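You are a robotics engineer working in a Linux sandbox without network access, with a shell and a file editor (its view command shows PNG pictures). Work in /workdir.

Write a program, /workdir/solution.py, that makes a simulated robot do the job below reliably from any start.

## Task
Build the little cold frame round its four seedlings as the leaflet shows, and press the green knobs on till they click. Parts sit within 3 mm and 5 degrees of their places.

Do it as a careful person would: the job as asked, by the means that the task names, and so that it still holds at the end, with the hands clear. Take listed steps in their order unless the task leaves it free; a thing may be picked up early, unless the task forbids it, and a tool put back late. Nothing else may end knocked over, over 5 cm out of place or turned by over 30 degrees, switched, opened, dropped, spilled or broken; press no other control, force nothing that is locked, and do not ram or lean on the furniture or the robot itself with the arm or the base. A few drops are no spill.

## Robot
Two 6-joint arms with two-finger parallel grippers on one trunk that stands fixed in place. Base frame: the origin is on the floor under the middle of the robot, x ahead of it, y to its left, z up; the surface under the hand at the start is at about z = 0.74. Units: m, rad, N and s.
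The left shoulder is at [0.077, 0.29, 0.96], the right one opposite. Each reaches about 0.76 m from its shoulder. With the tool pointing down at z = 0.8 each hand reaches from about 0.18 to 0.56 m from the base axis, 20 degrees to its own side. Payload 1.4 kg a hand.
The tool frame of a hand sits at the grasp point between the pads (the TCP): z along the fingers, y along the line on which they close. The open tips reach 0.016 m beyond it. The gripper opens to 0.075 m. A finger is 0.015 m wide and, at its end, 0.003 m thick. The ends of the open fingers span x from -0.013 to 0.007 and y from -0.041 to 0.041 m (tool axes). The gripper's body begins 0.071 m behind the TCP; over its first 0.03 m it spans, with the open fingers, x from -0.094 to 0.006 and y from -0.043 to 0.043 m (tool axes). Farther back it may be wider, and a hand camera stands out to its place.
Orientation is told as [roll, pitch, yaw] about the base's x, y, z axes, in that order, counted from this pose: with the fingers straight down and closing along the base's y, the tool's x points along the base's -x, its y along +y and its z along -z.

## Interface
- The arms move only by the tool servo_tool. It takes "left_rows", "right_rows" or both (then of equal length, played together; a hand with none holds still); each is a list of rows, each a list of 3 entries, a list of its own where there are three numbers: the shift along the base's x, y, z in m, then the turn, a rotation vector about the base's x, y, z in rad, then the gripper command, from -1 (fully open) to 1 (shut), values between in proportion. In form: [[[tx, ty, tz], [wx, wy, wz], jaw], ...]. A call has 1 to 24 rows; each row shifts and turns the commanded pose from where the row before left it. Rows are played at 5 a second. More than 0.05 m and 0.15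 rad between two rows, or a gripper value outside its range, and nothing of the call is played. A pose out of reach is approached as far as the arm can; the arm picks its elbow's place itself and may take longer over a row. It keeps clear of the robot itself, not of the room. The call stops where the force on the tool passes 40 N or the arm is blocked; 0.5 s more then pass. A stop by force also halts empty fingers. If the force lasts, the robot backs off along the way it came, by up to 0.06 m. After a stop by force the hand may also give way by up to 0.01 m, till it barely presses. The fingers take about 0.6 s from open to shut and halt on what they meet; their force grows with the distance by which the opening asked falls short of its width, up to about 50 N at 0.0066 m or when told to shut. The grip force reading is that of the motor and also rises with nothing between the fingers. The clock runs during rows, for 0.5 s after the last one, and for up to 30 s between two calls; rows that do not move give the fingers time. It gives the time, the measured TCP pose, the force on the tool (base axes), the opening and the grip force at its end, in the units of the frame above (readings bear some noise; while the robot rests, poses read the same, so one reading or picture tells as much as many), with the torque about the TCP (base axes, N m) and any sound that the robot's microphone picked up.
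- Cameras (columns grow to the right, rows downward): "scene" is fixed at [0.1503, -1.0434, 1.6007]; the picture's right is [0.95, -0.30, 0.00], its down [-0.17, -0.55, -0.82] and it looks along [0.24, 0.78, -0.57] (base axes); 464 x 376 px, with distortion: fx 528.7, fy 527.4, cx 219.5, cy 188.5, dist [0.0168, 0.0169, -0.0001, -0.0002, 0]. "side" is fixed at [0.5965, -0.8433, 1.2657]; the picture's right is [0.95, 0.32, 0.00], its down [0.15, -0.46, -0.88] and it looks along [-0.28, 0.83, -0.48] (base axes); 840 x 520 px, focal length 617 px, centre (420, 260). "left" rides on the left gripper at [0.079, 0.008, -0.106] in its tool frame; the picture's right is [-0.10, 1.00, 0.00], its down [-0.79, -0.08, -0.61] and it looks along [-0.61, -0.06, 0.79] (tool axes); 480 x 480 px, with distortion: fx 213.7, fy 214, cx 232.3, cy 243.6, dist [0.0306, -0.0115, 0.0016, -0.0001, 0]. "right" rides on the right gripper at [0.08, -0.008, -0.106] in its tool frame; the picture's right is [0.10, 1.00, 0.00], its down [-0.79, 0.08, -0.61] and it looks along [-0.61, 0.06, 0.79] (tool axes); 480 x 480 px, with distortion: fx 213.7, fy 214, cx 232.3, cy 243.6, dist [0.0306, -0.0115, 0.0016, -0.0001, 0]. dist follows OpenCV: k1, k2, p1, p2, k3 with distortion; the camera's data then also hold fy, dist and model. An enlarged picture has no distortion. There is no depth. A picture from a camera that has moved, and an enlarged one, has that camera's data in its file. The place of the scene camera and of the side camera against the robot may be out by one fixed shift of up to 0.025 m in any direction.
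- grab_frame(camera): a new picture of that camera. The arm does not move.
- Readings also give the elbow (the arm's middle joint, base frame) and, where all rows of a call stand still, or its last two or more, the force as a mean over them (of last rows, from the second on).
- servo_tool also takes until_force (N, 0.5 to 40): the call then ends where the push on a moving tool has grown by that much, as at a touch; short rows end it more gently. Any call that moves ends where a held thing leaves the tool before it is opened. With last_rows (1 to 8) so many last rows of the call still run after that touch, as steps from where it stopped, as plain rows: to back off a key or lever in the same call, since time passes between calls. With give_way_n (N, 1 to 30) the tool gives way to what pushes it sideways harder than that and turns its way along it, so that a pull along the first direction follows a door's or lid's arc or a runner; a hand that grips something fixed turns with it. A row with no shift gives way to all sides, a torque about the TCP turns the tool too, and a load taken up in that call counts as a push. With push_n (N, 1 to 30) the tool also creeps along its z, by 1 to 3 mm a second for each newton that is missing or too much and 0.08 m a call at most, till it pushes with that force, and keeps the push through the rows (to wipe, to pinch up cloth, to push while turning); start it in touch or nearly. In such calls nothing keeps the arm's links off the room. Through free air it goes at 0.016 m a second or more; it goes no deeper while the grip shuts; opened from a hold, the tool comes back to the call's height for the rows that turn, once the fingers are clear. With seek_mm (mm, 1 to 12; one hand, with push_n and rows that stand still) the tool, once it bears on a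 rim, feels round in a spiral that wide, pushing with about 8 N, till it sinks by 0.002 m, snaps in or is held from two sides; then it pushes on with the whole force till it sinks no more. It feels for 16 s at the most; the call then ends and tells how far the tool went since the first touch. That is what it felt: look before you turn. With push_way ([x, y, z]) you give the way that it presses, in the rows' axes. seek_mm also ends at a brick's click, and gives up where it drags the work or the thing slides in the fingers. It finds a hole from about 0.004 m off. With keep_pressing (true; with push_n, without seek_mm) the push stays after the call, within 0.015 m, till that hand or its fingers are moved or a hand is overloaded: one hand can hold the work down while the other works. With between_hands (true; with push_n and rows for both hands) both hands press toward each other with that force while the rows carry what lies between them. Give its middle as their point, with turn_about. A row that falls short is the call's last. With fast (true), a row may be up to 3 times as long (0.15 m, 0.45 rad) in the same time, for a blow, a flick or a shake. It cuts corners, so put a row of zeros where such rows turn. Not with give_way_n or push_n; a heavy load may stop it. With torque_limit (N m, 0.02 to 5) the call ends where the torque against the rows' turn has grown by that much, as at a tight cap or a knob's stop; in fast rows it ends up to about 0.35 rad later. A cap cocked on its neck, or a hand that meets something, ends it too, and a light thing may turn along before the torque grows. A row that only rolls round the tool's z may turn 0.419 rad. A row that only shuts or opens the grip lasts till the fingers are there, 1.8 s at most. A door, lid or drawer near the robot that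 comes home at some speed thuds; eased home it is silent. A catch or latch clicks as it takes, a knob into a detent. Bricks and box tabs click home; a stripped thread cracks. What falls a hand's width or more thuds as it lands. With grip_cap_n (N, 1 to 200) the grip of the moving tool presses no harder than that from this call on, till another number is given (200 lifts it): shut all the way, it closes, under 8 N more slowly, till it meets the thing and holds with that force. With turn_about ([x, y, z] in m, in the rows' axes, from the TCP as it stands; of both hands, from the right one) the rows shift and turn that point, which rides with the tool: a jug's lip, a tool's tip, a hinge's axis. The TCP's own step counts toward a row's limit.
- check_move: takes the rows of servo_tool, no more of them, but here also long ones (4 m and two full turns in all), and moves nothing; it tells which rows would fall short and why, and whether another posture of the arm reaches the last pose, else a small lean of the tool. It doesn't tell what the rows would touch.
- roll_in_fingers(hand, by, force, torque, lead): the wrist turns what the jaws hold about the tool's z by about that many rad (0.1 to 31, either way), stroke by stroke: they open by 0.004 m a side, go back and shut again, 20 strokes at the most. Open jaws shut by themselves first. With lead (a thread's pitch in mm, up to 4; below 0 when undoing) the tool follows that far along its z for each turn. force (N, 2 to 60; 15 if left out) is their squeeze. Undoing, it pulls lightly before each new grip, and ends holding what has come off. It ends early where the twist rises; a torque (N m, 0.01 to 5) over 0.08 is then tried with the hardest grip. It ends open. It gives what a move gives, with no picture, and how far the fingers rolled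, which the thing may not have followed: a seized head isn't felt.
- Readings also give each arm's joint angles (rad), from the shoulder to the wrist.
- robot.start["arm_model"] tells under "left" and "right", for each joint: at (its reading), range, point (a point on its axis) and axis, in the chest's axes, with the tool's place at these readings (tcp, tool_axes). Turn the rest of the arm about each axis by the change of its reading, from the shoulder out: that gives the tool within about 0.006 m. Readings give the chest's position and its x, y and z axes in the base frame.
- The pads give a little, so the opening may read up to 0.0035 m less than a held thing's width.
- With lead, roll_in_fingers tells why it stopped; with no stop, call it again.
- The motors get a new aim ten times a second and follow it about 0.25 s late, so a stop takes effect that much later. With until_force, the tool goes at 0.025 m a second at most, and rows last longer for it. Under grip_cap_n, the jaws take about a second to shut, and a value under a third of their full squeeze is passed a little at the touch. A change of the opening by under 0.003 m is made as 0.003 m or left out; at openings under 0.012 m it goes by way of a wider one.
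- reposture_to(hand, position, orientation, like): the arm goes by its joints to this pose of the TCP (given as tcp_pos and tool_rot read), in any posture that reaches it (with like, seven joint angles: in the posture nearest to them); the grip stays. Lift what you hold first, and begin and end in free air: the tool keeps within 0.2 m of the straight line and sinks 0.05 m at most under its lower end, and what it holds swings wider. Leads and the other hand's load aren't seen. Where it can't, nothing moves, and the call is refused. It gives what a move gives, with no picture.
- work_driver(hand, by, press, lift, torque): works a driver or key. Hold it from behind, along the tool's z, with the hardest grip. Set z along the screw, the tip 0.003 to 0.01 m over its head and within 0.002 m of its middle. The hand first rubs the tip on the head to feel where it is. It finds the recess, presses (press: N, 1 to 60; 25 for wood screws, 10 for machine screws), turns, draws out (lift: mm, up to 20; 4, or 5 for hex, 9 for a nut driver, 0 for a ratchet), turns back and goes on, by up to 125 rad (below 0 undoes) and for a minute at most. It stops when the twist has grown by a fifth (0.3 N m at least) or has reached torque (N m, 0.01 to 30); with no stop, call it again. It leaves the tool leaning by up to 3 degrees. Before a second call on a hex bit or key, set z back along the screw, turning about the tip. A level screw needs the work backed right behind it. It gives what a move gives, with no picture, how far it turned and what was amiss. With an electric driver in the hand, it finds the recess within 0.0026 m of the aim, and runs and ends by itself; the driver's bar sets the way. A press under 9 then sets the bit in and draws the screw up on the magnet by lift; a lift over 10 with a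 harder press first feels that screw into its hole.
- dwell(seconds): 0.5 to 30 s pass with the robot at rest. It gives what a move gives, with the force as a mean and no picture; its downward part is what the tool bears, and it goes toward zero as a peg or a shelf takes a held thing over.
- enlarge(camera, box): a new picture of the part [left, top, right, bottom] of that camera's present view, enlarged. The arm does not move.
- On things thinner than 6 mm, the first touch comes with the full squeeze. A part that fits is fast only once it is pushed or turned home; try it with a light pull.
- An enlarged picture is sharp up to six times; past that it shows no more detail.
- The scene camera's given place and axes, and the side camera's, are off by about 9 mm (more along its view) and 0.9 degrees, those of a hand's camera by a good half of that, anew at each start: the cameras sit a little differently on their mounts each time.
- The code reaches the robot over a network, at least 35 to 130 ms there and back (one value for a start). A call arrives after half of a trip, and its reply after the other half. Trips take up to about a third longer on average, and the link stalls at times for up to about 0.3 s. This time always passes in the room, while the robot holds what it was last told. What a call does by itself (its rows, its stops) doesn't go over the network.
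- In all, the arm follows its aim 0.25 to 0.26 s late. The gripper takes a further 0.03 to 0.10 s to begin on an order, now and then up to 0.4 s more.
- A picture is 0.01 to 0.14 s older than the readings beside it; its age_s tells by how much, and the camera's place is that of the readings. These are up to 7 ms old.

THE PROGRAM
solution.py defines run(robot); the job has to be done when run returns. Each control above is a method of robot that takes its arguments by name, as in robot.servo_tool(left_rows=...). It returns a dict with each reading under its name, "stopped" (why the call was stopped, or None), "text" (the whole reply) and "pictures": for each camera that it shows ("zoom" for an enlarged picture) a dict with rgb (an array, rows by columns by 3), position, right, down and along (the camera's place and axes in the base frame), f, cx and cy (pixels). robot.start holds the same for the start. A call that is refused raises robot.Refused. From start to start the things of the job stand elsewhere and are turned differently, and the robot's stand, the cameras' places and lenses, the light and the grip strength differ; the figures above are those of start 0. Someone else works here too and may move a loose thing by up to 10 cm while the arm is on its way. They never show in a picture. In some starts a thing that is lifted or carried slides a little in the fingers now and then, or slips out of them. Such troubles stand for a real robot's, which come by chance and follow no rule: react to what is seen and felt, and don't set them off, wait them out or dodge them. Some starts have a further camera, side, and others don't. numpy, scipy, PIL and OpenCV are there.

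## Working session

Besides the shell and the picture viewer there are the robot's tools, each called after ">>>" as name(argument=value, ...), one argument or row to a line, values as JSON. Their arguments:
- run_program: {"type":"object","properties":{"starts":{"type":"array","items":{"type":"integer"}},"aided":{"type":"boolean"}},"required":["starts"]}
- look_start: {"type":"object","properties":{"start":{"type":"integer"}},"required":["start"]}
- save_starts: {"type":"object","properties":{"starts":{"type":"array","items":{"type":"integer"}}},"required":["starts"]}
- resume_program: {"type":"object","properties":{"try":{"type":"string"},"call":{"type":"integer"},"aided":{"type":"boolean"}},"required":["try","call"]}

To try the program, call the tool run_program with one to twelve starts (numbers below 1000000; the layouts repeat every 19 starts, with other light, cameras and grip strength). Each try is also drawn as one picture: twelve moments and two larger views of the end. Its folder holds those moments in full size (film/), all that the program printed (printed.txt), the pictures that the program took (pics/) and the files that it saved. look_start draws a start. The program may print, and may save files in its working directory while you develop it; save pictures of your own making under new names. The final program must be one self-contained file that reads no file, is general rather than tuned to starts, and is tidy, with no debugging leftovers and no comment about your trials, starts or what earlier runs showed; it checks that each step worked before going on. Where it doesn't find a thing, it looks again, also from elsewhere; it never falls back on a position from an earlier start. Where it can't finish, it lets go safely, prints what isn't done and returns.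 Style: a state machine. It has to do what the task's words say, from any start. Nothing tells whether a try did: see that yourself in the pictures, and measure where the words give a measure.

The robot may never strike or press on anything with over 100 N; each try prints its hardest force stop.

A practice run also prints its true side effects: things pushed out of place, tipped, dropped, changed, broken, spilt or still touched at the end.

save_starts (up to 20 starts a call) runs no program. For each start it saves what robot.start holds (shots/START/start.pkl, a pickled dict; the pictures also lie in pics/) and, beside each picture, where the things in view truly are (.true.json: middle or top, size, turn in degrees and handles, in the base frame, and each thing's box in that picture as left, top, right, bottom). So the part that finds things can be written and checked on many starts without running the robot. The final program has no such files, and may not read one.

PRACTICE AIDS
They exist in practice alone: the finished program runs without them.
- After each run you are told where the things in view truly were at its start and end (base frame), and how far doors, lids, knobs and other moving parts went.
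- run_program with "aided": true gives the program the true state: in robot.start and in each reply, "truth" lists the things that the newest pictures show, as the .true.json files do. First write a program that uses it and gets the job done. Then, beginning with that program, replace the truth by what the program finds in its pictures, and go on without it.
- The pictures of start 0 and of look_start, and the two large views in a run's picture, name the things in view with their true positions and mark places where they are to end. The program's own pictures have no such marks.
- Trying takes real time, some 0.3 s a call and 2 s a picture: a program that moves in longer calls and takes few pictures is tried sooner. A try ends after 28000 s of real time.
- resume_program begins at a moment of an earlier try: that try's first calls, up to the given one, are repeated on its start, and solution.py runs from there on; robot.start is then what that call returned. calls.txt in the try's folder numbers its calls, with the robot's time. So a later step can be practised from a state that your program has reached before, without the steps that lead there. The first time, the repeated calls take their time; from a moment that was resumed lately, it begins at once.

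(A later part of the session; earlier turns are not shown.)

```bash
cd /workdir; mkdir -p dev; cat > dev/truth.py <<'EOF'
import json,glob,pickle,numpy as np
def things(i):
    th={}
    for f in sorted(glob.glob(f'/workdir/shots/{i}/pics/*.true.json')):
        for t in json.load(open(f))['things']:
            th[(t['name'],tuple(t['centre']))]=t
    out={}
    for k,t in th.items(): out.setdefault(k[0],[]).append(t)
    return out
def start(i): return pickle.load(open(f'/workdir/shots/{i}/start.pkl','rb'))
EOF
cd dev; python3 -c "
from truth import *
for i in (0,19,1,20,2,21,3,22,13,32,51,70,15,34,53,1013):
    t=things(i); d=start(i)
    print(i,i%19,list(d['pictures']),[(n[:7],t[n][-1]['centre'],t[n][-1]['yaw']) for n in ('frame base','long pane','potted seedling')], d['pictures']['left']['f'], d['pictures']['scene']['position'],d['pictures']['scene']['rgb'].shape, d['left_tcp_pos'])
"
```

```text
0 0 ['scene', 'right', 'left', 'side'] [('frame b', [0.434, 0.069, 0.751], -81.0), ('long pa', [0.636, 0.359, 0.791], -91.0), ('potted ', [0.365, -0.383, 0.776], 34.0)] 213.7 [ 0.1503 -1.0434  1.6007] (376, 464, 3) [0.3135, 0.1184, 0.9812]
19 0 ['scene', 'right', 'left', 'side'] [('frame b', [0.434, 0.069, 0.751], -81.0), ('long pa', [0.636, 0.359, 0.791], -91.0), ('potted ', [0.365, -0.383, 0.776], 34.0)] 213.7 [ 0.5712 -0.7934  1.3825] (376, 464, 3) [0.3064, 0.135, 0.9607]
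1 1 ['scene', 'right', 'left', 'side'] [('frame b', [0.456, 0.121, 0.751], -91.0), ('long pa', [0.592, 0.375, 0.791], -98.0), ('potted ', [0.393, -0.256, 0.776], -18.0)] 213.7 [0.1955 0.6466 1.5758] (376, 464, 3) [0.2976, 0.1503, 1.0044]
20 1 ['scene', 'right', 'left', 'side'] [('frame b', [0.456, 0.121, 0.751], -91.0), ('long pa', [0.592, 0.375, 0.791], -98.0), ('potted ', [0.393, -0.256, 0.776], -18.0)] 213.7 [0.8147 0.4737 1.6164] (376, 464, 3) [0.3507, 0.1801, 0.9609]
2 2 ['scene', 'right', 'left', 'side'] [('frame b', [0.355, 0.015, 0.751], -91.0), ('long pa', [0.541, 0.335, 0.791], -73.0), ('potted ', [0.385, -0.286, 0.776], -63.0)] 213.7 [0.6307 0.5729 1.5536] (376, 464, 3) [0.255, 0.096, 1.0189]
21 2 ['scene', 'right', 'left', 'side'] [('frame b', [0.355, 0.015, 0.751], -91.0), ('long pa', [0.541, 0.335, 0.791], -73.0), ('potted ', [0.385, -0.286, 0.776], -63.0)] 213.7 [ 0.6302 -0.7055  1.4665] (376, 464, 3) [0.3087, 0.1271, 0.9611]
3 3 ['scene', 'right', 'left', 'side'] [('frame b', [0.429, 0.229, 0.751], 87.0), ('long pa', [0.566, 0.533, 0.791], -79.0), ('potted ', [0.41, -0.248, 0.776], 82.0)] 213.7 [ 0.7113 -0.3791  1.6794] (376, 464, 3) [0.3337, 0.3073, 0.9617]
22 3 ['scene', 'right', 'left', 'side'] [('frame b', [0.429, 0.229, 0.751], 87.0), ('long pa', [0.566, 0.533, 0.791], -79.0), ('potted ', [0.41, -0.248, 0.776], 82.0)] 213.7 [ 0.7535 -0.6215  1.415 ] (376, 464, 3) [0.311, 0.243, 0.9926]
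13 13 ['scene', 'right', 'left', 'side'] [('frame b', [0.49, 0.07, 0.751], -90.0), ('long pa', [0.663, 0.37, 0.791], -82.0), ('potted ', [0.412, -0.395, 0.776], 104.0)] 213.7 [ 0.3664 -0.6906  1.554 ] (376, 464, 3) [0.2964, 0.1556, 0.9992]
32 13 ['scene', 'right', 'left', 'side'] [('frame b', [0.49, 0.07, 0.751], -90.0), ('long pa', [0.663, 0.37, 0.791], -82.0), ('potted ', [0.412, -0.395, 0.776], 104.0)] 213.7 [ 0.845  -0.6641  1.4567] (376, 464, 3) [0.2578, 0.4642, 0.9603]
51 13 ['scene', 'right', 'left', 'side'] [('frame b', [0.49, 0.07, 0.751], -90.0), ('long pa', [0.663, 0.37, 0.791], -82.0), ('potted ', [0.412, -0.395, 0.776], 104.0)] 213.7 [0.8016 0.6785 1.5259] (376, 464, 3) [0.3065, 0.1317, 0.961]
70 13 ['scene', 'right', 'left', 'side'] [('frame b', [0.49, 0.07, 0.751], -90.0), ('long pa', [0.663, 0.37, 0.791], -82.0), ('potted ', [0.412, -0.395, 0.776], 104.0)] 213.7 [0.1046 0.6888 1.4798] (376, 464, 3) [0.3126, 0.1171, 0.998]
15 15 ['scene', 'right', 'left', 'side'] [('frame b', [0.434, 0.161, 0.751], -83.0), ('long pa', [0.615, 0.465, 0.791], -81.0), ('potted ', [0.391, -0.326, 0.776], 97.0)] 213.7 [0.3434 0.8826 1.4319] (376, 464, 3) [0.3314, 0.2172, 0.9921]
34 15 ['scene', 'right', 'left', 'side'] [('frame b', [0.434, 0.161, 0.751], -83.0), ('long pa', [0.615, 0.465, 0.791], -81.0), ('potted ', [0.391, -0.326, 0.776], 97.0)] 213.7 [ 0.4266 -0.5063  1.6518] (376, 464, 3) [0.3703, 0.2721, 0.9609]
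53 15 ['scene', 'right', 'left', 'side'] [('frame b', [0.434, 0.161, 0.751], -83.0), ('long pa', [0.615, 0.465, 0.791], -81.0), ('potted ', [0.391, -0.326, 0.776], 97.0)] 213.7 [ 0.5926 -0.5556  1.601 ] (376, 464, 3) [0.3096, 0.2455, 0.9608]
1013 6 ['scene', 'right', 'left', 'side'] [('frame b', [0.388, -0.001, 0.751], 0.0), ('long pa', [0.554, 0.268, 0.791], -101.0), ('potted ', [0.377, -0.404, 0.776], -131.0)] 213.7 [ 0.6666 -0.7566  1.3919] (376, 464, 3) [0.3208, 0.098, 0.9617]
```

```bash
cd /workdir/dev; cat > kin.py <<'EOF'
import numpy as np
from scipy.spatial.transform import Rotation as Rot
DOWN=np.diag([-1.0,1.0,-1.0])
def rv(v): return Rot.from_rotvec(np.asarray(v,float)).as_matrix()
def rlog(R): return Rot.from_matrix(R).as_rotvec()
def rx(a): c,s=np.cos(a),np.sin(a); return np.array([[1,0,0],[0,c,-s],[0,s,c]])
def ry(a): c,s=np.cos(a),np.sin(a); return np.array([[c,0,s],[0,1,0],[-s,0,c]])
def rz(a): c,s=np.cos(a),np.sin(a); return np.array([[c,-s,0],[s,c,0],[0,0,1]])
def pose(R,p):
    T=np.eye(4); T[:3,:3]=R; T[:3,3]=p; return T
def inv(T): return pose(T[:3,:3].T,-T[:3,:3].T@T[:3,3])
def rpy(r): return rz(r[2])@ry(r[1])@rx(r[0])@DOWN
def tool(p,yaw=0,tilt=0,side=0): return pose(rz(yaw)@ry(-tilt)@rx(side)@DOWN,p)
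def cam_pose(pic): return pose(np.column_stack([pic['right'],pic['down'],pic['along']]),pic['position'])
L1,L2,L3,BEND=0.264,0.2522,0.0739,0.2402
TIP=np.array([0.0442,0,0.1667])
LO=np.array([-2.583,-1.536,0.035,-1.536,0.035,-2.059]); HI=np.array([3.019,2.059,3.054,1.536,3.107,2.059])
def fk(hand,q):
    s=1 if hand=='right' else -1
    A=rz(s*q[0]); b=np.array([0.06,-0.3*s,0.96])
    a1,a2,a3=q[1],q[1]+q[2]-BEND,q[1]+q[2]+q[3]
    u=lambda a: np.array([np.sin(a),0,np.cos(a)])
    W=np.array([0.02,0,0])+L1*u(a1)+L2*u(a2)+L3*u(a3)
    R=ry(a3)@rx(s*(q[4]-np.pi/2))@rz(s*q[5])
    return pose(A@R,b+A@(W+R@TIP))
def ik(hand,T):
    s=1 if hand=='right' else -1
    R=T[:3,:3]; W=T[:3,3]-R@TIP-np.array([0.06,-0.3*s,0.96])
    a=np.arctan2(W[1],W[0]); M=rz(-a)@R
    d=-np.arcsin(np.clip(M[1,2],-1,1)); a3=np.arctan2(M[0,2],M[2,2])%(2*np.pi)
    N=rx(-d)@ry(-a3)@M; q6=np.arctan2(N[1,0],N[0,0])
    r=np.hypot(W[0],W[1])-0.02-L3*np.sin(a3); z=W[2]-L3*np.cos(a3)
    D=np.hypot(r,z); c=(D*D-L1*L1-L2*L2)/(2*L1*L2)
    e=np.arccos(np.clip(c,-1,1)); a1=np.arctan2(r,z)-np.arctan2(L2*np.sin(e),L1+L2*np.cos(e))
    q=np.array([s*a,a1,e+BEND,a3-a1-e-BEND,s*d+np.pi/2,s*q6])
    return q,L1+L2-D
if __name__=='__main__':
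    from truth import start
    for i in (0,1,2,4,5,17):
        d=start(i)
        for h in ('left','right'):
            m=d['arm_model'][h]; q=np.array(m['at'])[[0,1,3,4,5,6]]
            T=fk(h,q); Tm=pose(np.array(m['tool_axes']).T,np.array(m['tcp'])+[0,0,0.96])
            print(h,np.round(T[:3,3]-Tm[:3,3],4),np.round(rlog(T[:3,:3]@Tm[:3,:3].T),4),np.round(ik(h,Tm)[0]-q,4), np.round(rlog(rpy(d[h+'_tool_rot'])@Tm[:3,:3].T),4))
            C=inv(Tm)@cam_pose(d['pictures'][h]); print('   ',np.round(C[:3,3],4),np.round(C[:3,:3].T.ravel(),4))
EOF
python3 kin.py
```

```text
left [-0.0002  0.0001 -0.0003] [-0.     -0.0001 -0.    ] [-0.0002  0.0009 -0.0024  0.0015 -0.     -0.0002] [-0.0005 -0.0005  0.    ]
    [ 0.0793  0.0082 -0.1059] [-9.900e-02  9.950e-01  2.000e-04 -7.877e-01 -7.830e-02 -6.111e-01
 -6.081e-01 -6.060e-02  7.916e-01]
right [-0.0003 -0.0001 -0.0002] [-0.  0. -0.] [-0.0003  0.0009 -0.0021  0.0012 -0.     -0.0003] [0.0006 0.0008 0.0003]
    [ 0.0801 -0.0076 -0.1056] [ 0.0959  0.9954 -0.     -0.7878  0.076  -0.6112 -0.6084  0.0586  0.7914]
left [-0.0002  0.     -0.0003] [ 0. -0.  0.] [-0.0002  0.0009 -0.0024  0.0015 -0.0001 -0.0002] [0.0004 0.0002 0.0001]
    [ 0.0792  0.0082 -0.1059] [-0.0967  0.9954  0.0013 -0.7873 -0.0757 -0.612  -0.609  -0.0602  0.7909]
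right [-0.0002  0.     -0.0003] [-0.      0.     -0.0001] [ 0.0002  0.0009 -0.0023  0.0014 -0.      0.0001] [0.0012 0.001  0.    ]
    [ 0.0802 -0.0078 -0.1055] [ 9.840e-02  9.951e-01  9.000e-04 -7.870e-01  7.840e-02 -6.118e-01
 -6.091e-01  5.960e-02  7.910e-01]
left [-0.0003 -0.     -0.0003] [0.     0.0001 0.0001] [-0.0005  0.0009 -0.0025  0.0015  0.0001 -0.0007] [ 0.0005 -0.0001 -0.0005]
    [ 0.0792  0.008  -0.1059] [-9.580e-02  9.955e-01 -4.000e-04 -7.864e-01 -7.600e-02 -6.130e-01
 -6.102e-01 -5.850e-02  7.901e-01]
right [-0.0002 -0.     -0.0003] [-0.0001  0.0001 -0.    ] [-0.0003  0.0005 -0.0018  0.0011 -0.     -0.0003] [ 0.0004 -0.0003 -0.0009]
    [ 0.0802 -0.0076 -0.1056] [ 9.910e-02  9.950e-01 -3.000e-04 -7.862e-01  7.810e-02 -6.129e-01
 -6.100e-01  6.100e-02  7.902e-01]
left [-0.0003 -0.0001 -0.0003] [-0.0001  0.      0.    ] [ 0.0002  0.0009 -0.0022  0.0013  0.0001  0.0002] [ 0.0002 -0.0003 -0.0003]
    [ 0.0792  0.0081 -0.1057] [-9.770e-02  9.953e-01 -5.000e-04 -7.864e-01 -7.750e-02 -6.128e-01
 -6.099e-01 -5.940e-02  7.903e-01]
right [-0.0002 -0.     -0.0003] [-0.0001  0.      0.    ] [ 0.0005  0.0006 -0.0019  0.0014 -0.0001  0.0005] [-0.0001 -0.0005 -0.0008]
    [ 0.0801 -0.0077 -0.1055] [ 9.760e-02  9.952e-01 -4.000e-04 -7.865e-01  7.680e-02 -6.129e-01
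 -6.099e-01  6.000e-02  7.902e-01]
left [-0.0002 -0.     -0.0003] [-0.0001 -0.0001 -0.    ] [ 0.0003  0.0006 -0.0017  0.0011  0.0001  0.0003] [0.0003 0.0007 0.0014]
    [ 0.0792  0.0081 -0.1059] [-9.830e-02  9.952e-01  5.000e-04 -7.863e-01 -7.740e-02 -6.130e-01
 -6.101e-01 -6.060e-02  7.901e-01]
right [-0.0002 -0.     -0.0003] [ 0.      0.     -0.0002] [ 0.0001  0.0007 -0.0021  0.0014  0.     -0.0001] [-0.0009 -0.0001 -0.0009]
    [ 0.08   -0.0077 -0.1058] [ 9.670e-02  9.953e-01  9.000e-04 -7.863e-01  7.690e-02 -6.131e-01
 -6.103e-01  5.860e-02  7.901e-01]
left [-0.0003 -0.     -0.0002] [ 0.0001 -0.0001  0.0001] [ 0.0003  0.0012 -0.0022  0.0012 -0.0001  0.0002] [-0.0002 -0.0004 -0.0009]
    [ 0.0792  0.0082 -0.1061] [-9.690e-02  9.953e-01  2.000e-04 -7.881e-01 -7.660e-02 -6.109e-01
 -6.080e-01 -5.940e-02  7.917e-01]
right [-0.0003  0.     -0.0003] [-0.      0.0001  0.0001] [-0.0004  0.0012 -0.0027  0.0015 -0.     -0.0004] [ 0.0004 -0.0001  0.001 ]
    [ 0.0803 -0.0076 -0.1055] [ 9.790e-02  9.952e-01 -3.000e-04 -7.879e-01  7.730e-02 -6.110e-01
 -6.080e-01  6.010e-02  7.916e-01]
```

```bash
cd /workdir/dev; sed -i 's/TIP=np.array(\[0.0442,0,0.1667\])/TIP=np.array([0.044,0,0.1664])/' kin.py; cat > probe.py <<'EOF'
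import sys,pickle,time; sys.path.insert(0,'/workdir/dev')
from kin import *
import cv2
np.set_printoptions(precision=4,suppress=True,linewidth=160)
def project(pic,X):
    C=inv(cam_pose(pic)); P=np.atleast_2d(X)@C[:3,:3].T+C[:3,3]
    x=P[:,0]/P[:,2]; y=P[:,1]/P[:,2]
    if 'dist' in pic:
        k1,k2,p1,p2,k3=pic['dist']; r2=x*x+y*y; g=1+k1*r2+k2*r2*r2
        x,y=x*g+2*p1*x*y+p2*(r2+2*x*x),y*g+p1*(r2+2*y*y)+2*p2*x*y
    return np.column_stack([pic['f']*x+pic['cx'],pic.get('fy',pic['f'])*y+pic['cy']])
class P:
    def __init__(s,robot):
        s.r=robot; s.last=robot.start; s.log=[]; s.jaw={'left':-1,'right':-1}; s.n=0
        s.cam={h:inv(s.T(h))@cam_pose(robot.start['pictures'][h]) for h in s.jaw}
        s.truth=robot.start.get('truth')
    def T(s,h): return pose(rpy(s.last[h+'_tool_rot']),s.last[h+'_tcp_pos'])
    def q(s,h): return np.array(s.last[h+'_joint angles'])[[0,1,3,4,5,6]]
    def servo(s,h,rows,**kw):
        s.last=s.r.servo_tool(**{h+'_rows':[[list(map(float,a)),list(map(float,b)),float(c)] for a,b,c in rows]},**kw)
        if s.last.get('truth'): s.truth=s.last['truth']
        if s.last['stopped']: print('STOPPED',s.last['stopped'])
        return s.last
    def go(s,h,G,step=0.04,turn=0.12,fix=1,**kw):
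        for k in range(fix+1):
            T=s.T(h); d=G[:3,3]-T[:3,3]; w=rlog(G[:3,:3]@T[:3,:3].T)
            if k and np.linalg.norm(d)<0.001 and np.linalg.norm(w)<0.01: break
            n=max(1,int(np.ceil(max(np.linalg.norm(d)/step,np.linalg.norm(w)/turn))))
            rows=[(d/n,w/n,s.jaw[h])]*n
            for i in range(0,n,24): s.servo(h,rows[i:i+24],**kw)
            if s.last['stopped']: break
        T=s.T(h); return np.r_[T[:3,3]-G[:3,3],rlog(T[:3,:3]@G[:3,:3].T)]
    def grip(s,h,w,**kw):
        s.jaw[h]=float(np.clip(1-2*w/0.075,-1,1)); return s.servo(h,[([0,0,0],[0,0,0],s.jaw[h])],**kw)
    def keep(s,tag,cam,pic,r):
        s.n+=1
        if r.get('truth'): s.truth=r['truth']
        s.log.append(dict(tag=tag,cam=cam,pic=pic,read={k:v for k,v in s.last.items() if k not in('pictures','arm_model')},truth=r.get('truth')))
        pickle.dump(s.log,open('log.pkl','wb')); return pic
    def grab(s,cam,tag=''):
        r=s.r.grab_frame(camera=cam); return s.keep(tag,cam,r['pictures'][cam],r)
    def box(s,cam,box,tag=''):
        r=s.r.enlarge(camera=cam,box=[int(b) for b in box]); return s.keep(tag,cam,r['pictures']['zoom'],r)
    def zoom(s,cam,X,half,tag=''):
        pic=dict(s.r.start['pictures'][cam])
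        if cam in s.cam:
            C=s.T(cam)@s.cam[cam]; pic.update(position=C[:3,3],right=C[:3,0],down=C[:3,1],along=C[:3,2])
        H,W=pic['rgb'].shape[:2]
        u=project(pic,X)[0]; hw=half*W/H
        u=np.clip(u,[hw,half],[W-hw,H-half])
        return s.box(cam,[u[0]-hw,u[1]-half,u[0]+hw,u[1]+half],tag)
    def things(s,name): return [t for t in s.truth if t['name']==name]
EOF
cat > ../solution.py <<'EOF'
import sys; sys.path.insert(0,'/workdir/dev')
from probe import *
def run(robot):
    p=P(robot); t0=time.time()
    print(type(robot.start['truth']), str(robot.start['truth'])[:300])
    def show(tag,h):
        print(tag,p.last['clock'],p.last[h+'_tcp_pos'],p.last[h+'_tool_rot'],p.q(h),p.last[h+'_wrist_force'],round(time.time()-t0,1))
    h='right'
    print(p.go('left',tool([0.28,0.35,0.98]),fix=0))
    print(p.go(h,tool([0.40,-0.2,0.95]),fix=0)); show('a',h)
    for k in range(3): p.servo(h,[([0,0,0],[0,0,0],-1)]); show('zero',h)
    for ax in range(3):
        for st in (0.001,0.001,0.001,0.001,-0.001,-0.001,-0.001,-0.001,0.003,0.003,-0.003,-0.003,0.01,-0.01):
            d=np.zeros(3); d[ax]=st
            p.servo(h,[(d,[0,0,0],-1)]); show(f'{ax} {st}',h)
    for ax in range(3):
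        for st in (0.02,0.02,-0.02,-0.02):
            d=np.zeros(3); d[ax]=st
            p.servo(h,[([0,0,0],d,-1)]); show(f'r{ax} {st}',h)
    # close-ups
    print(p.go(h,tool([0.36,-0.03,0.90]))); p.grab(h,'base'); p.zoom(h,[0.355,0.015,0.762],130,'base')
    p.zoom(h,[0.29,-0.08,0.762],40,'socket'); p.zoom(h,[0.42,-0.08,0.762],40,'socket')
    p.box(h,[120,150,360,390],'fingers')
    print(p.go(h,tool([0.45,-0.146,0.93]))); p.grab(h,'posts')
    print(p.go(h,tool([0.48,-0.146,0.92],tilt=0.1))); p.zoom(h,[0.495,-0.146,0.83],80,'posts');p.zoom(h,[0.495,-0.146,0.86],50,'posts')
    p.zoom(h,[0.495,-0.146,0.76],50,'posts')
    print(p.go(h,tool([0.33,-0.185,0.92])));print(p.go(h,tool([0.30,-0.185,0.82]))); p.zoom(h,[0.277,-0.185,0.75],100,'lid')
    print(p.go(h,tool([0.38,-0.286,0.86]))); p.zoom(h,[0.385,-0.286,0.776],50,'pot')
    print(p.go(h,tool([0.30,-0.35,0.96])))
    h='left'
    print(p.go(h,tool([0.31,0.298,0.90]))); p.grab(h,'frame'); p.zoom(h,[0.275,0.298,0.75],140,'frame'); p.zoom(h,[0.275,0.298,0.75],50,'frame'); p.zoom(h,[0.34,0.39,0.75],40,'frame')
    print(p.go(h,tool([0.46,0.31,0.90]))); p.zoom(h,[0.48,0.32,0.79],110,'panes')
    print(p.go(h,tool([0.48,0.27,0.90],yaw=1.7))); p.grab(h,'panes'); p.zoom(h,[0.48,0.28,0.79],110,'panes')
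    p.zoom('side',[0.48,0.27,0.98],90,'gripper'); p.zoom('scene',[0.48,0.27,0.98],70,'gripper')
    p.zoom('side',[0.48,0.32,0.78],50,'panes'); p.zoom('scene',[0.48,0.32,0.78],45,'panes')
    p.zoom('side',[0.495,-0.2,0.8],50,'posts'); p.zoom('scene',[0.495,-0.2,0.8],40,'posts')
    print(time.time()-t0)
EOF
cat > mont.py <<'EOF'
import sys,pickle,cv2,numpy as np,glob
def mont(ims,cols=3,size=620,out='/workdir/view/a.png',labels=None):
    cells=[]
    for k,im in enumerate(ims):
        s=size/max(im.shape[:2]); r=cv2.resize(im,None,fx=s,fy=s,interpolation=cv2.INTER_CUBIC if s>1 else cv2.INTER_AREA)
        c=np.zeros((size,size,3),np.uint8); c[:r.shape[0],:r.shape[1]]=r[:size,:size]
        if labels: cv2.putText(c,str(labels[k]),(4,16),0,0.55,(255,0,255),2)
        cells.append(c)
    while len(cells)%cols: cells.append(cells[0]*0)
    cv2.imwrite(out,np.vstack([np.hstack(cells[i:i+cols]) for i in range(0,len(cells),cols)])[:,:,::-1])
def load(run): return pickle.load(open(glob.glob(f'/workdir/runs/{run}*')[0]+'/log.pkl','rb'))
if __name__=='__main__':
    L=load(sys.argv[1]); idx=eval(sys.argv[2]) if len(sys.argv)>2 else range(len(L))
    mont([L[i]['pic']['rgb'] for i in idx],int(sys.argv[3]) if len(sys.argv)>3 else 3,int(sys.argv[4]) if len(sys.argv)>4 else 620,sys.argv[5] if len(sys.argv)>5 else '/workdir/view/a.png',labels=[f"{i} {L[i]['tag']}" for i in idx])
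EOF
```

```text
(no output)
```

>>> run_program(
  starts=[2],
  aided=true,
)

```text
start 2: the program ran to its end; ended at 73 s after 103 calls; force stops 0; side effects: none; picture: runs/005_start2/film.png
truly, at the start (base frame, m): frame base middle [0.355, 0.015, 0.751], turned -91.0 degrees; potted seedling middle [0.616, -0.165, 0.776], turned 34.0 degrees; potted seedling middle [0.415, -0.152, 0.776], turned 13.0 degrees; potted seedling middle [0.361, -0.423, 0.776], turned 114.0 degrees; potted seedling middle [0.385, -0.286, 0.776], turned -63.0 degrees; corner post middle [0.496, -0.118, 0.814], turned 179.0 degrees; corner post middle [0.495, -0.174, 0.814], turned 89.0 degrees; corner post middle [0.494, -0.23, 0.814], turned 179.0 degrees; corner post middle [0.494, -0.286, 0.814], turned 89.0 degrees; short pane middle [0.426, 0.301, 0.791], turned -73.0 degrees; short pane middle [0.465, 0.312, 0.791], turned -73.0 degrees; long pane middle [0.503, 0.324, 0.791], turned -73.0 degrees; long pane middle [0.541, 0.335, 0.791], turned -73.0 degrees; top frame middle [0.275, 0.298, 0.748], turned -89.0 degrees; frame lid middle [0.277, -0.185, 0.755], turned -91.0 degrees; frame lid middle [0.283, -0.312, 0.755], turned -97.0 degrees
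truly, at the end (base frame, m): frame base middle [0.355, 0.015, 0.751], turned -91.0 degrees; potted seedling middle [0.616, -0.165, 0.776], turned 34.0 degrees; potted seedling middle [0.415, -0.152, 0.776], turned 13.0 degrees; potted seedling middle [0.361, -0.423, 0.776], turned 114.0 degrees; potted seedling middle [0.385, -0.286, 0.776], turned -63.0 degrees; corner post middle [0.496, -0.118, 0.814], turned 179.0 degrees; corner post middle [0.495, -0.174, 0.814], turned 89.0 degrees; corner post middle [0.494, -0.23, 0.814], turned 179.0 degrees; corner post middle [0.494, -0.286, 0.814], turned 89.0 degrees; short pane middle [0.426, 0.301, 0.791], turned -73.0 degrees; short pane middle [0.465, 0.312, 0.791], turned -73.0 degrees; long pane middle [0.503, 0.324, 0.791], turned -73.0 degrees; long pane middle [0.541, 0.335, 0.791], turned -73.0 degrees; top frame middle [0.275, 0.298, 0.748], turned -89.0 degrees; frame lid middle [0.277, -0.185, 0.755], turned -91.0 degrees; frame lid middle [0.283, -0.312, 0.755], turned -97.0 degrees
.309 1.342 1.571 0.255] [-0.1, -0.4, -0.9] 28.2
2 -0.003 35.8 [0.3996, -0.2002, 0.9536] [0.0, 0.002, -0.002] [0.255 0.49  1.316 1.337 1.571 0.255] [0.7, -0.1, 0.3] 28.8
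2 -0.003 36.6 [0.399, -0.1996, 0.951] [-0.002, 0.003, 0.0] [0.257 0.492 1.326 1.328 1.571 0.257] [-1.4, 0.5, -0.2] 29.4
2 0.01 37.3 [0.3997, -0.1999, 0.96] [0.0, 0.0, 0.0] [0.255 0.49  1.29  1.361 1.571 0.255] [-1.3, 0.0, -0.8] 30.0
2 -0.01 38.1 [0.3999, -0.2001, 0.9514] [0.0, 0.002, -0.002] [0.255 0.492 1.323 1.328 1.571 0.255] [1.4, 1.1, -0.5] 30.6
r0 0.02 38.9 [0.4001, -0.2005, 0.9504] [0.014, 0.006, -0.005] [0.246 0.492 1.328 1.323 1.555 0.251] [-1.2, -0.4, -0.1] 31.5
r0 0.02 39.7 [0.3999, -0.2004, 0.9499] [0.035, 0.007, 0.0] [0.239 0.489 1.337 1.314 1.534 0.239] [0.7, 0.8, 1.2] 32.1
r0 -0.02 40.4 [0.4005, -0.2004, 0.9507] [0.026, 0.003, 0.002] [0.243 0.489 1.332 1.318 1.545 0.241] [-0.7, -0.6, -0.3] 32.7
r0 -0.02 41.2 [0.4003, -0.1996, 0.9508] [0.009, 0.0, 0.009] [0.253 0.49  1.326 1.321 1.562 0.244] [-0.8, -0.3, -0.4] 33.3
r1 0.02 42.0 [0.4005, -0.1996, 0.9504] [0.003, 0.016, 0.003] [0.253 0.51  1.304 1.342 1.564 0.25 ] [-2.6, 0.0, -2.1] 33.9
r1 0.02 42.8 [0.4005, -0.1992, 0.9509] [-0.002, 0.033, 0.005] [0.255 0.529 1.274 1.372 1.564 0.25 ] [-2.1, -0.4, -1.4] 34.4
r1 -0.02 43.5 [0.3996, -0.2002, 0.9492] [0.002, 0.026, 0.002] [0.251 0.517 1.3   1.351 1.564 0.25 ] [1.7, 0.5, 0.8] 35.1
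r1 -0.02 44.3 [0.3992, -0.1999, 0.9502] [0.003, 0.007, 0.003] [0.255 0.494 1.326 1.326 1.566 0.25 ] [1.9, 0.5, 0.5] 36.0
r2 0.02 45.1 [0.3992, -0.1998, 0.9496] [0.004, 0.005, 0.016] [0.257 0.494 1.328 1.325 1.566 0.239] [1.2, 1.4, 0.2] 36.6
r2 0.02 45.9 [0.3989, -0.1996, 0.9496] [0.003, 0.005, 0.033] [0.258 0.494 1.328 1.325 1.566 0.225] [0.7, 1.4, -0.6] 37.2
r2 -0.02 46.6 [0.3999, -0.1997, 0.9496] [0.003, 0.003, 0.026] [0.257 0.496 1.328 1.323 1.566 0.23 ] [1.6, 0.2, 0.5] 37.7
r2 -0.02 47.4 [0.3996, -0.1999, 0.9495] [0.005, 0.004, 0.005] [0.253 0.492 1.332 1.319 1.564 0.25 ] [0.0, 0.8, -0.1] 38.3
[ 0.0005  0.001   0.0002  0.002   0.003  -0.002 ]
[-0.0017 -0.001  -0.0021 -0.005   0.004  -0.002 ]
[ 0.0009  0.0001 -0.0001 -0.003  -0.001   0.0017]
[ 0.0002  0.0005 -0.0002  0.002   0.002  -0.002 ]
[-0.0001 -0.0005 -0.0016  0.002  -0.002   0.    ]
[-0.0009  0.0001 -0.0015  0.      0.001  -0.004 ]
[-0.0006  0.0008  0.0012  0.      0.      0.012 ]
[-0.0008  0.0002 -0.0005  0.     -0.004   0.002 ]
[ 0.001   0.0003 -0.0006  0.      0.005  -0.002 ]
[-0.0004 -0.0014 -0.0005 -0.0037 -0.0025 -0.002 ]
72.42816257476807
```

```bash
cd /workdir; sed -n 1,50p runs/005_start2/printed.txt | cut -c1-170; cd dev; python3 mont.py 005 "range(9)"; python3 mont.py 005 "range(9,18)" 3 620 ../view/b.png;  python3 mont.py 005 "range(18,24)" 3 620 ../view/c.png
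```

```text
<class 'list'> [{'name': 'frame base', 'centre': [0.355, 0.015, 0.751], 'size': [0.23, 0.17, 0.022], 'yaw': -91.0, 'tilt': 0, 'foot_top_z': [0.74, 0.762]}, {'name': 'pott
[0.0001 0.0025 0.0018 0.002  0.004  0.002 ]
[-0.0005  0.0013 -0.0029 -0.     -0.003  -0.004 ]
a 3.2 [0.3995, -0.1987, 0.9471] [0.0, -0.003, -0.004] [0.258 0.489 1.346 1.306 1.571 0.262] [-1.3, -1.0, -1.0] 2.4
zero 3.9 [0.4004, -0.1987, 0.9472] [0.002, -0.005, -0.004] [0.258 0.489 1.344 1.304 1.571 0.262] [-1.2, -0.6, -1.3] 2.9
zero 4.7 [0.4004, -0.1987, 0.9472] [0.002, -0.005, -0.004] [0.258 0.489 1.344 1.304 1.571 0.262] [-1.5, 0.3, -0.9] 3.5
zero 5.5 [0.4004, -0.1987, 0.9472] [0.002, -0.005, -0.004] [0.258 0.489 1.344 1.304 1.571 0.262] [-1.9, -0.8, -0.6] 4.0
0 0.001 6.3 [0.4008, -0.1985, 0.9482] [0.0, -0.003, -0.004] [0.258 0.492 1.335 1.311 1.571 0.262] [-2.1, -1.1, -0.7] 4.9
0 0.001 7.0 [0.4017, -0.1994, 0.9484] [0.0, -0.003, -0.004] [0.255 0.496 1.33  1.312 1.571 0.258] [-1.6, -0.7, -0.2] 5.5
0 0.001 7.8 [0.403, -0.1999, 0.949] [0.0, -0.003, -0.004] [0.253 0.501 1.319 1.318 1.571 0.257] [-2.4, -0.2, 0.0] 6.1
0 0.001 8.6 [0.4037, -0.1988, 0.9497] [0.0, -0.003, -0.002] [0.255 0.504 1.309 1.323 1.571 0.258] [-2.0, -0.9, -0.6] 6.7
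0 -0.001 9.4 [0.4035, -0.1984, 0.95] [0.0, -0.003, -0.002] [0.257 0.504 1.311 1.323 1.571 0.258] [0.4, 0.3, -0.2] 7.2
0 -0.001 10.1 [0.4016, -0.1988, 0.9489] [0.0, 0.002, -0.002] [0.257 0.501 1.319 1.323 1.571 0.257] [2.1, 0.6, 0.3] 7.8
0 -0.001 10.9 [0.4004, -0.1996, 0.9495] [0.0, 0.002, -0.002] [0.255 0.496 1.325 1.323 1.571 0.257] [2.5, 0.1, 0.8] 8.4
0 -0.001 11.7 [0.3996, -0.1996, 0.9497] [-0.001, 0.002, -0.002] [0.257 0.492 1.33  1.323 1.571 0.257] [2.0, 0.5, 0.3] 9.3
0 0.003 12.6 [0.4024, -0.1994, 0.9506] [0.0, -0.002, -0.002] [0.255 0.499 1.314 1.325 1.571 0.257] [-3.8, -0.8, -1.6] 10.0
0 0.003 13.3 [0.4052, -0.1992, 0.9502] [0.0, -0.003, -0.004] [0.253 0.511 1.297 1.33  1.571 0.257] [-2.7, -0.5, -0.6] 10.5
0 -0.003 14.1 [0.4027, -0.1992, 0.9493] [-0.002, 0.003, -0.002] [0.255 0.508 1.309 1.33  1.571 0.257] [1.3, 1.6, -0.7] 11.1
0 -0.003 14.9 [0.3985, -0.1998, 0.9496] [-0.002, 0.005, 0.0] [0.257 0.492 1.332 1.325 1.571 0.257] [2.5, 2.0, 0.6] 11.7
0 0.01 15.7 [0.4096, -0.1985, 0.9506] [0.0, -0.004, -0.003] [0.251 0.529 1.269 1.339 1.571 0.255] [-2.7, -1.1, -1.4] 12.3
0 -0.01 16.4 [0.3992, -0.1992, 0.9493] [-0.002, 0.005, 0.002] [0.257 0.496 1.326 1.325 1.571 0.257] [1.9, 0.7, 0.1] 12.9
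1 0.001 17.2 [0.399, -0.1988, 0.9488] [-0.002, 0.007, 0.003] [0.258 0.496 1.328 1.323 1.571 0.257] [2.5, 0.5, 0.6] 13.8
1 0.001 18.0 [0.3987, -0.1977, 0.9489] [-0.002, 0.005, 0.005] [0.262 0.496 1.328 1.325 1.571 0.258] [-0.1, -0.2, -0.5] 14.4
1 0.001 18.8 [0.3987, -0.1962, 0.9488] [-0.002, 0.005, 0.005] [0.265 0.496 1.328 1.323 1.571 0.26 ] [1.1, 0.1, 0.0] 15.0
1 0.001 19.5 [0.3994, -0.196, 0.9494] [0.0, 0.002, 0.005] [0.265 0.496 1.325 1.323 1.571 0.26 ] [-1.4, -0.6, -0.6] 15.6
1 -0.001 20.3 [0.3994, -0.197, 0.9494] [0.0, 0.002, 0.002] [0.262 0.496 1.325 1.323 1.571 0.26 ] [0.8, 0.3, -0.3] 16.2
1 -0.001 21.1 [0.3996, -0.1978, 0.9493] [-0.002, 0.003, 0.0] [0.26  0.496 1.326 1.323 1.571 0.26 ] [1.5, 0.7, 1.0] 16.7
1 -0.001 21.9 [0.3996, -0.1979, 0.9493] [-0.002, 0.003, 0.0] [0.26  0.496 1.326 1.323 1.571 0.26 ] [1.7, 0.8, 0.6] 17.3
1 -0.001 22.6 [0.3994, -0.1987, 0.9489] [-0.002, 0.005, -0.002] [0.258 0.496 1.328 1.323 1.571 0.26 ] [1.8, -0.5, 0.1] 18.2
1 0.003 23.4 [0.3987, -0.1966, 0.9492] [-0.002, 0.005, 0.003] [0.264 0.496 1.328 1.323 1.571 0.262] [0.4, -0.1, -0.3] 18.8
1 0.003 24.2 [0.3997, -0.1953, 0.95] [0.0, 0.0, 0.005] [0.267 0.496 1.321 1.325 1.571 0.264] [-0.8, -0.4, -1.9] 19.4
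1 -0.003 24.9 [0.4002, -0.1967, 0.9499] [0.0, 0.0, 0.0] [0.262 0.496 1.321 1.323 1.571 0.262] [-1.2, 0.8, -0.3] 20.0
1 -0.003 25.7 [0.4004, -0.2004, 0.9505] [0.0, 0.0, -0.004] [0.253 0.494 1.325 1.325 1.571 0.257] [0.2, -0.1, -0.8] 20.7
1 0.01 26.5 [0.3999, -0.192, 0.9519] [0.002, -0.003, 0.005] [0.276 0.497 1.312 1.328 1.571 0.271] [-0.5, -1.1, -0.4] 21.2
1 -0.01 27.3 [0.3991, -0.2005, 0.9502] [-0.002, 0.005, -0.003] [0.253 0.492 1.326 1.326 1.571 0.257] [1.4, 0.5, -0.3] 21.9
2 0.001 28.0 [0.4002, -0.2011, 0.9514] [-0.002, 0.002, -0.004] [0.251 0.492 1.321 1.328 1.571 0.255] [-0.2, 0.3, -0.5] 22.7
2 0.001 28.8 [0.3999, -0.2014, 0.9519] [-0.002, 0.002, -0.004] [0.251 0.492 1.321 1.33  1.571 0.255] [1.0, 0.0, 0.1] 23.3
2 0.001 29.6 [0.3997, -0.2017, 0.9521] [0.0, 0.002, -0.004] [0.251 0.49  1.321 1.332 1.571 0.255] [-0.3, 1.0, -1.4] 23.9
2 0.001 30.4 [0.3997, -0.2013, 0.9539] [0.0, 0.002, -0.004] [0.251 0.49  1.316 1.337 1.571 0.255] [-0.3, 0.2, -0.1] 24.5
2 -0.001 31.1 [0.4, -0.2008, 0.954] [0.0, 0.0, -0.004] [0.253 0.49  1.314 1.337 1.571 0.255] [-1.1, -0.1, -1.0] 25.1
2 -0.001 31.9 [0.4001, -0.2005, 0.9536] [0.0, 0.0, -0.002] [0.253 0.49  1.316 1.335 1.571 0.255] [0.7, 1.0, 0.6] 25.7
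2 -0.001 32.7 [0.3994, -0.2005, 0.952] [-0.002, 0.002, -0.002] [0.255 0.49  1.321 1.332 1.571 0.255] [-0.1, 0.3, 0.2] 26.2
2 -0.001 33.5 [0.3996, -0.2006, 0.9518] [0.0, 0.002, -0.002] [0.253 0.49  1.323 1.33  1.571 0.255] [1.1, 0.6, 0.8] 27.1
2 0.003 34.2 [0.4003, -0.2007, 0.9535] [0.0, 0.0, -0.002] [0.253 0.49  1.318 1.333 1.571 0.255] [1.6, 0.2, 1.2] 27.6
2 0.003 35.0 [0.3998, -0.2008, 0.9552] [0.0, 0.0, -0.002] [0.253 0.49  1.309 1.342 1.571 0.255] [-0.1, -0.4, -0.9] 28.2
2 -0.003 35.8 [0.3996, -0.2002, 0.9536] [0.0, 0.002, -0.002] [0.255 0.49  1.316 1.337 1.571 0.255] [0.7, -0.1, 0.3] 28.8
2 -0.003 36.6 [0.399, -0.1996, 0.951] [-0.002, 0.003, 0.0] [0.257 0.492 1.326 1.328 1.571 0.257] [-1.4, 0.5, -0.2] 29.4
2 0.01 37.3 [0.3997, -0.1999, 0.96] [0.0, 0.0, 0.0] [0.255 0.49  1.29  1.361 1.571 0.255] [-1.3, 0.0, -0.8] 30.0
2 -0.01 38.1 [0.3999, -0.2001, 0.9514] [0.0, 0.002, -0.002] [0.255 0.492 1.323 1.328 1.571 0.255] [1.4, 1.1, -0.5] 30.6
r0 0.02 38.9 [0.4001, -0.2005, 0.9504] [0.014, 0.006, -0.005] [0.246 0.492 1.328 1.323 1.555 0.251] [-1.2, -0.4, -0.1] 31.5
```

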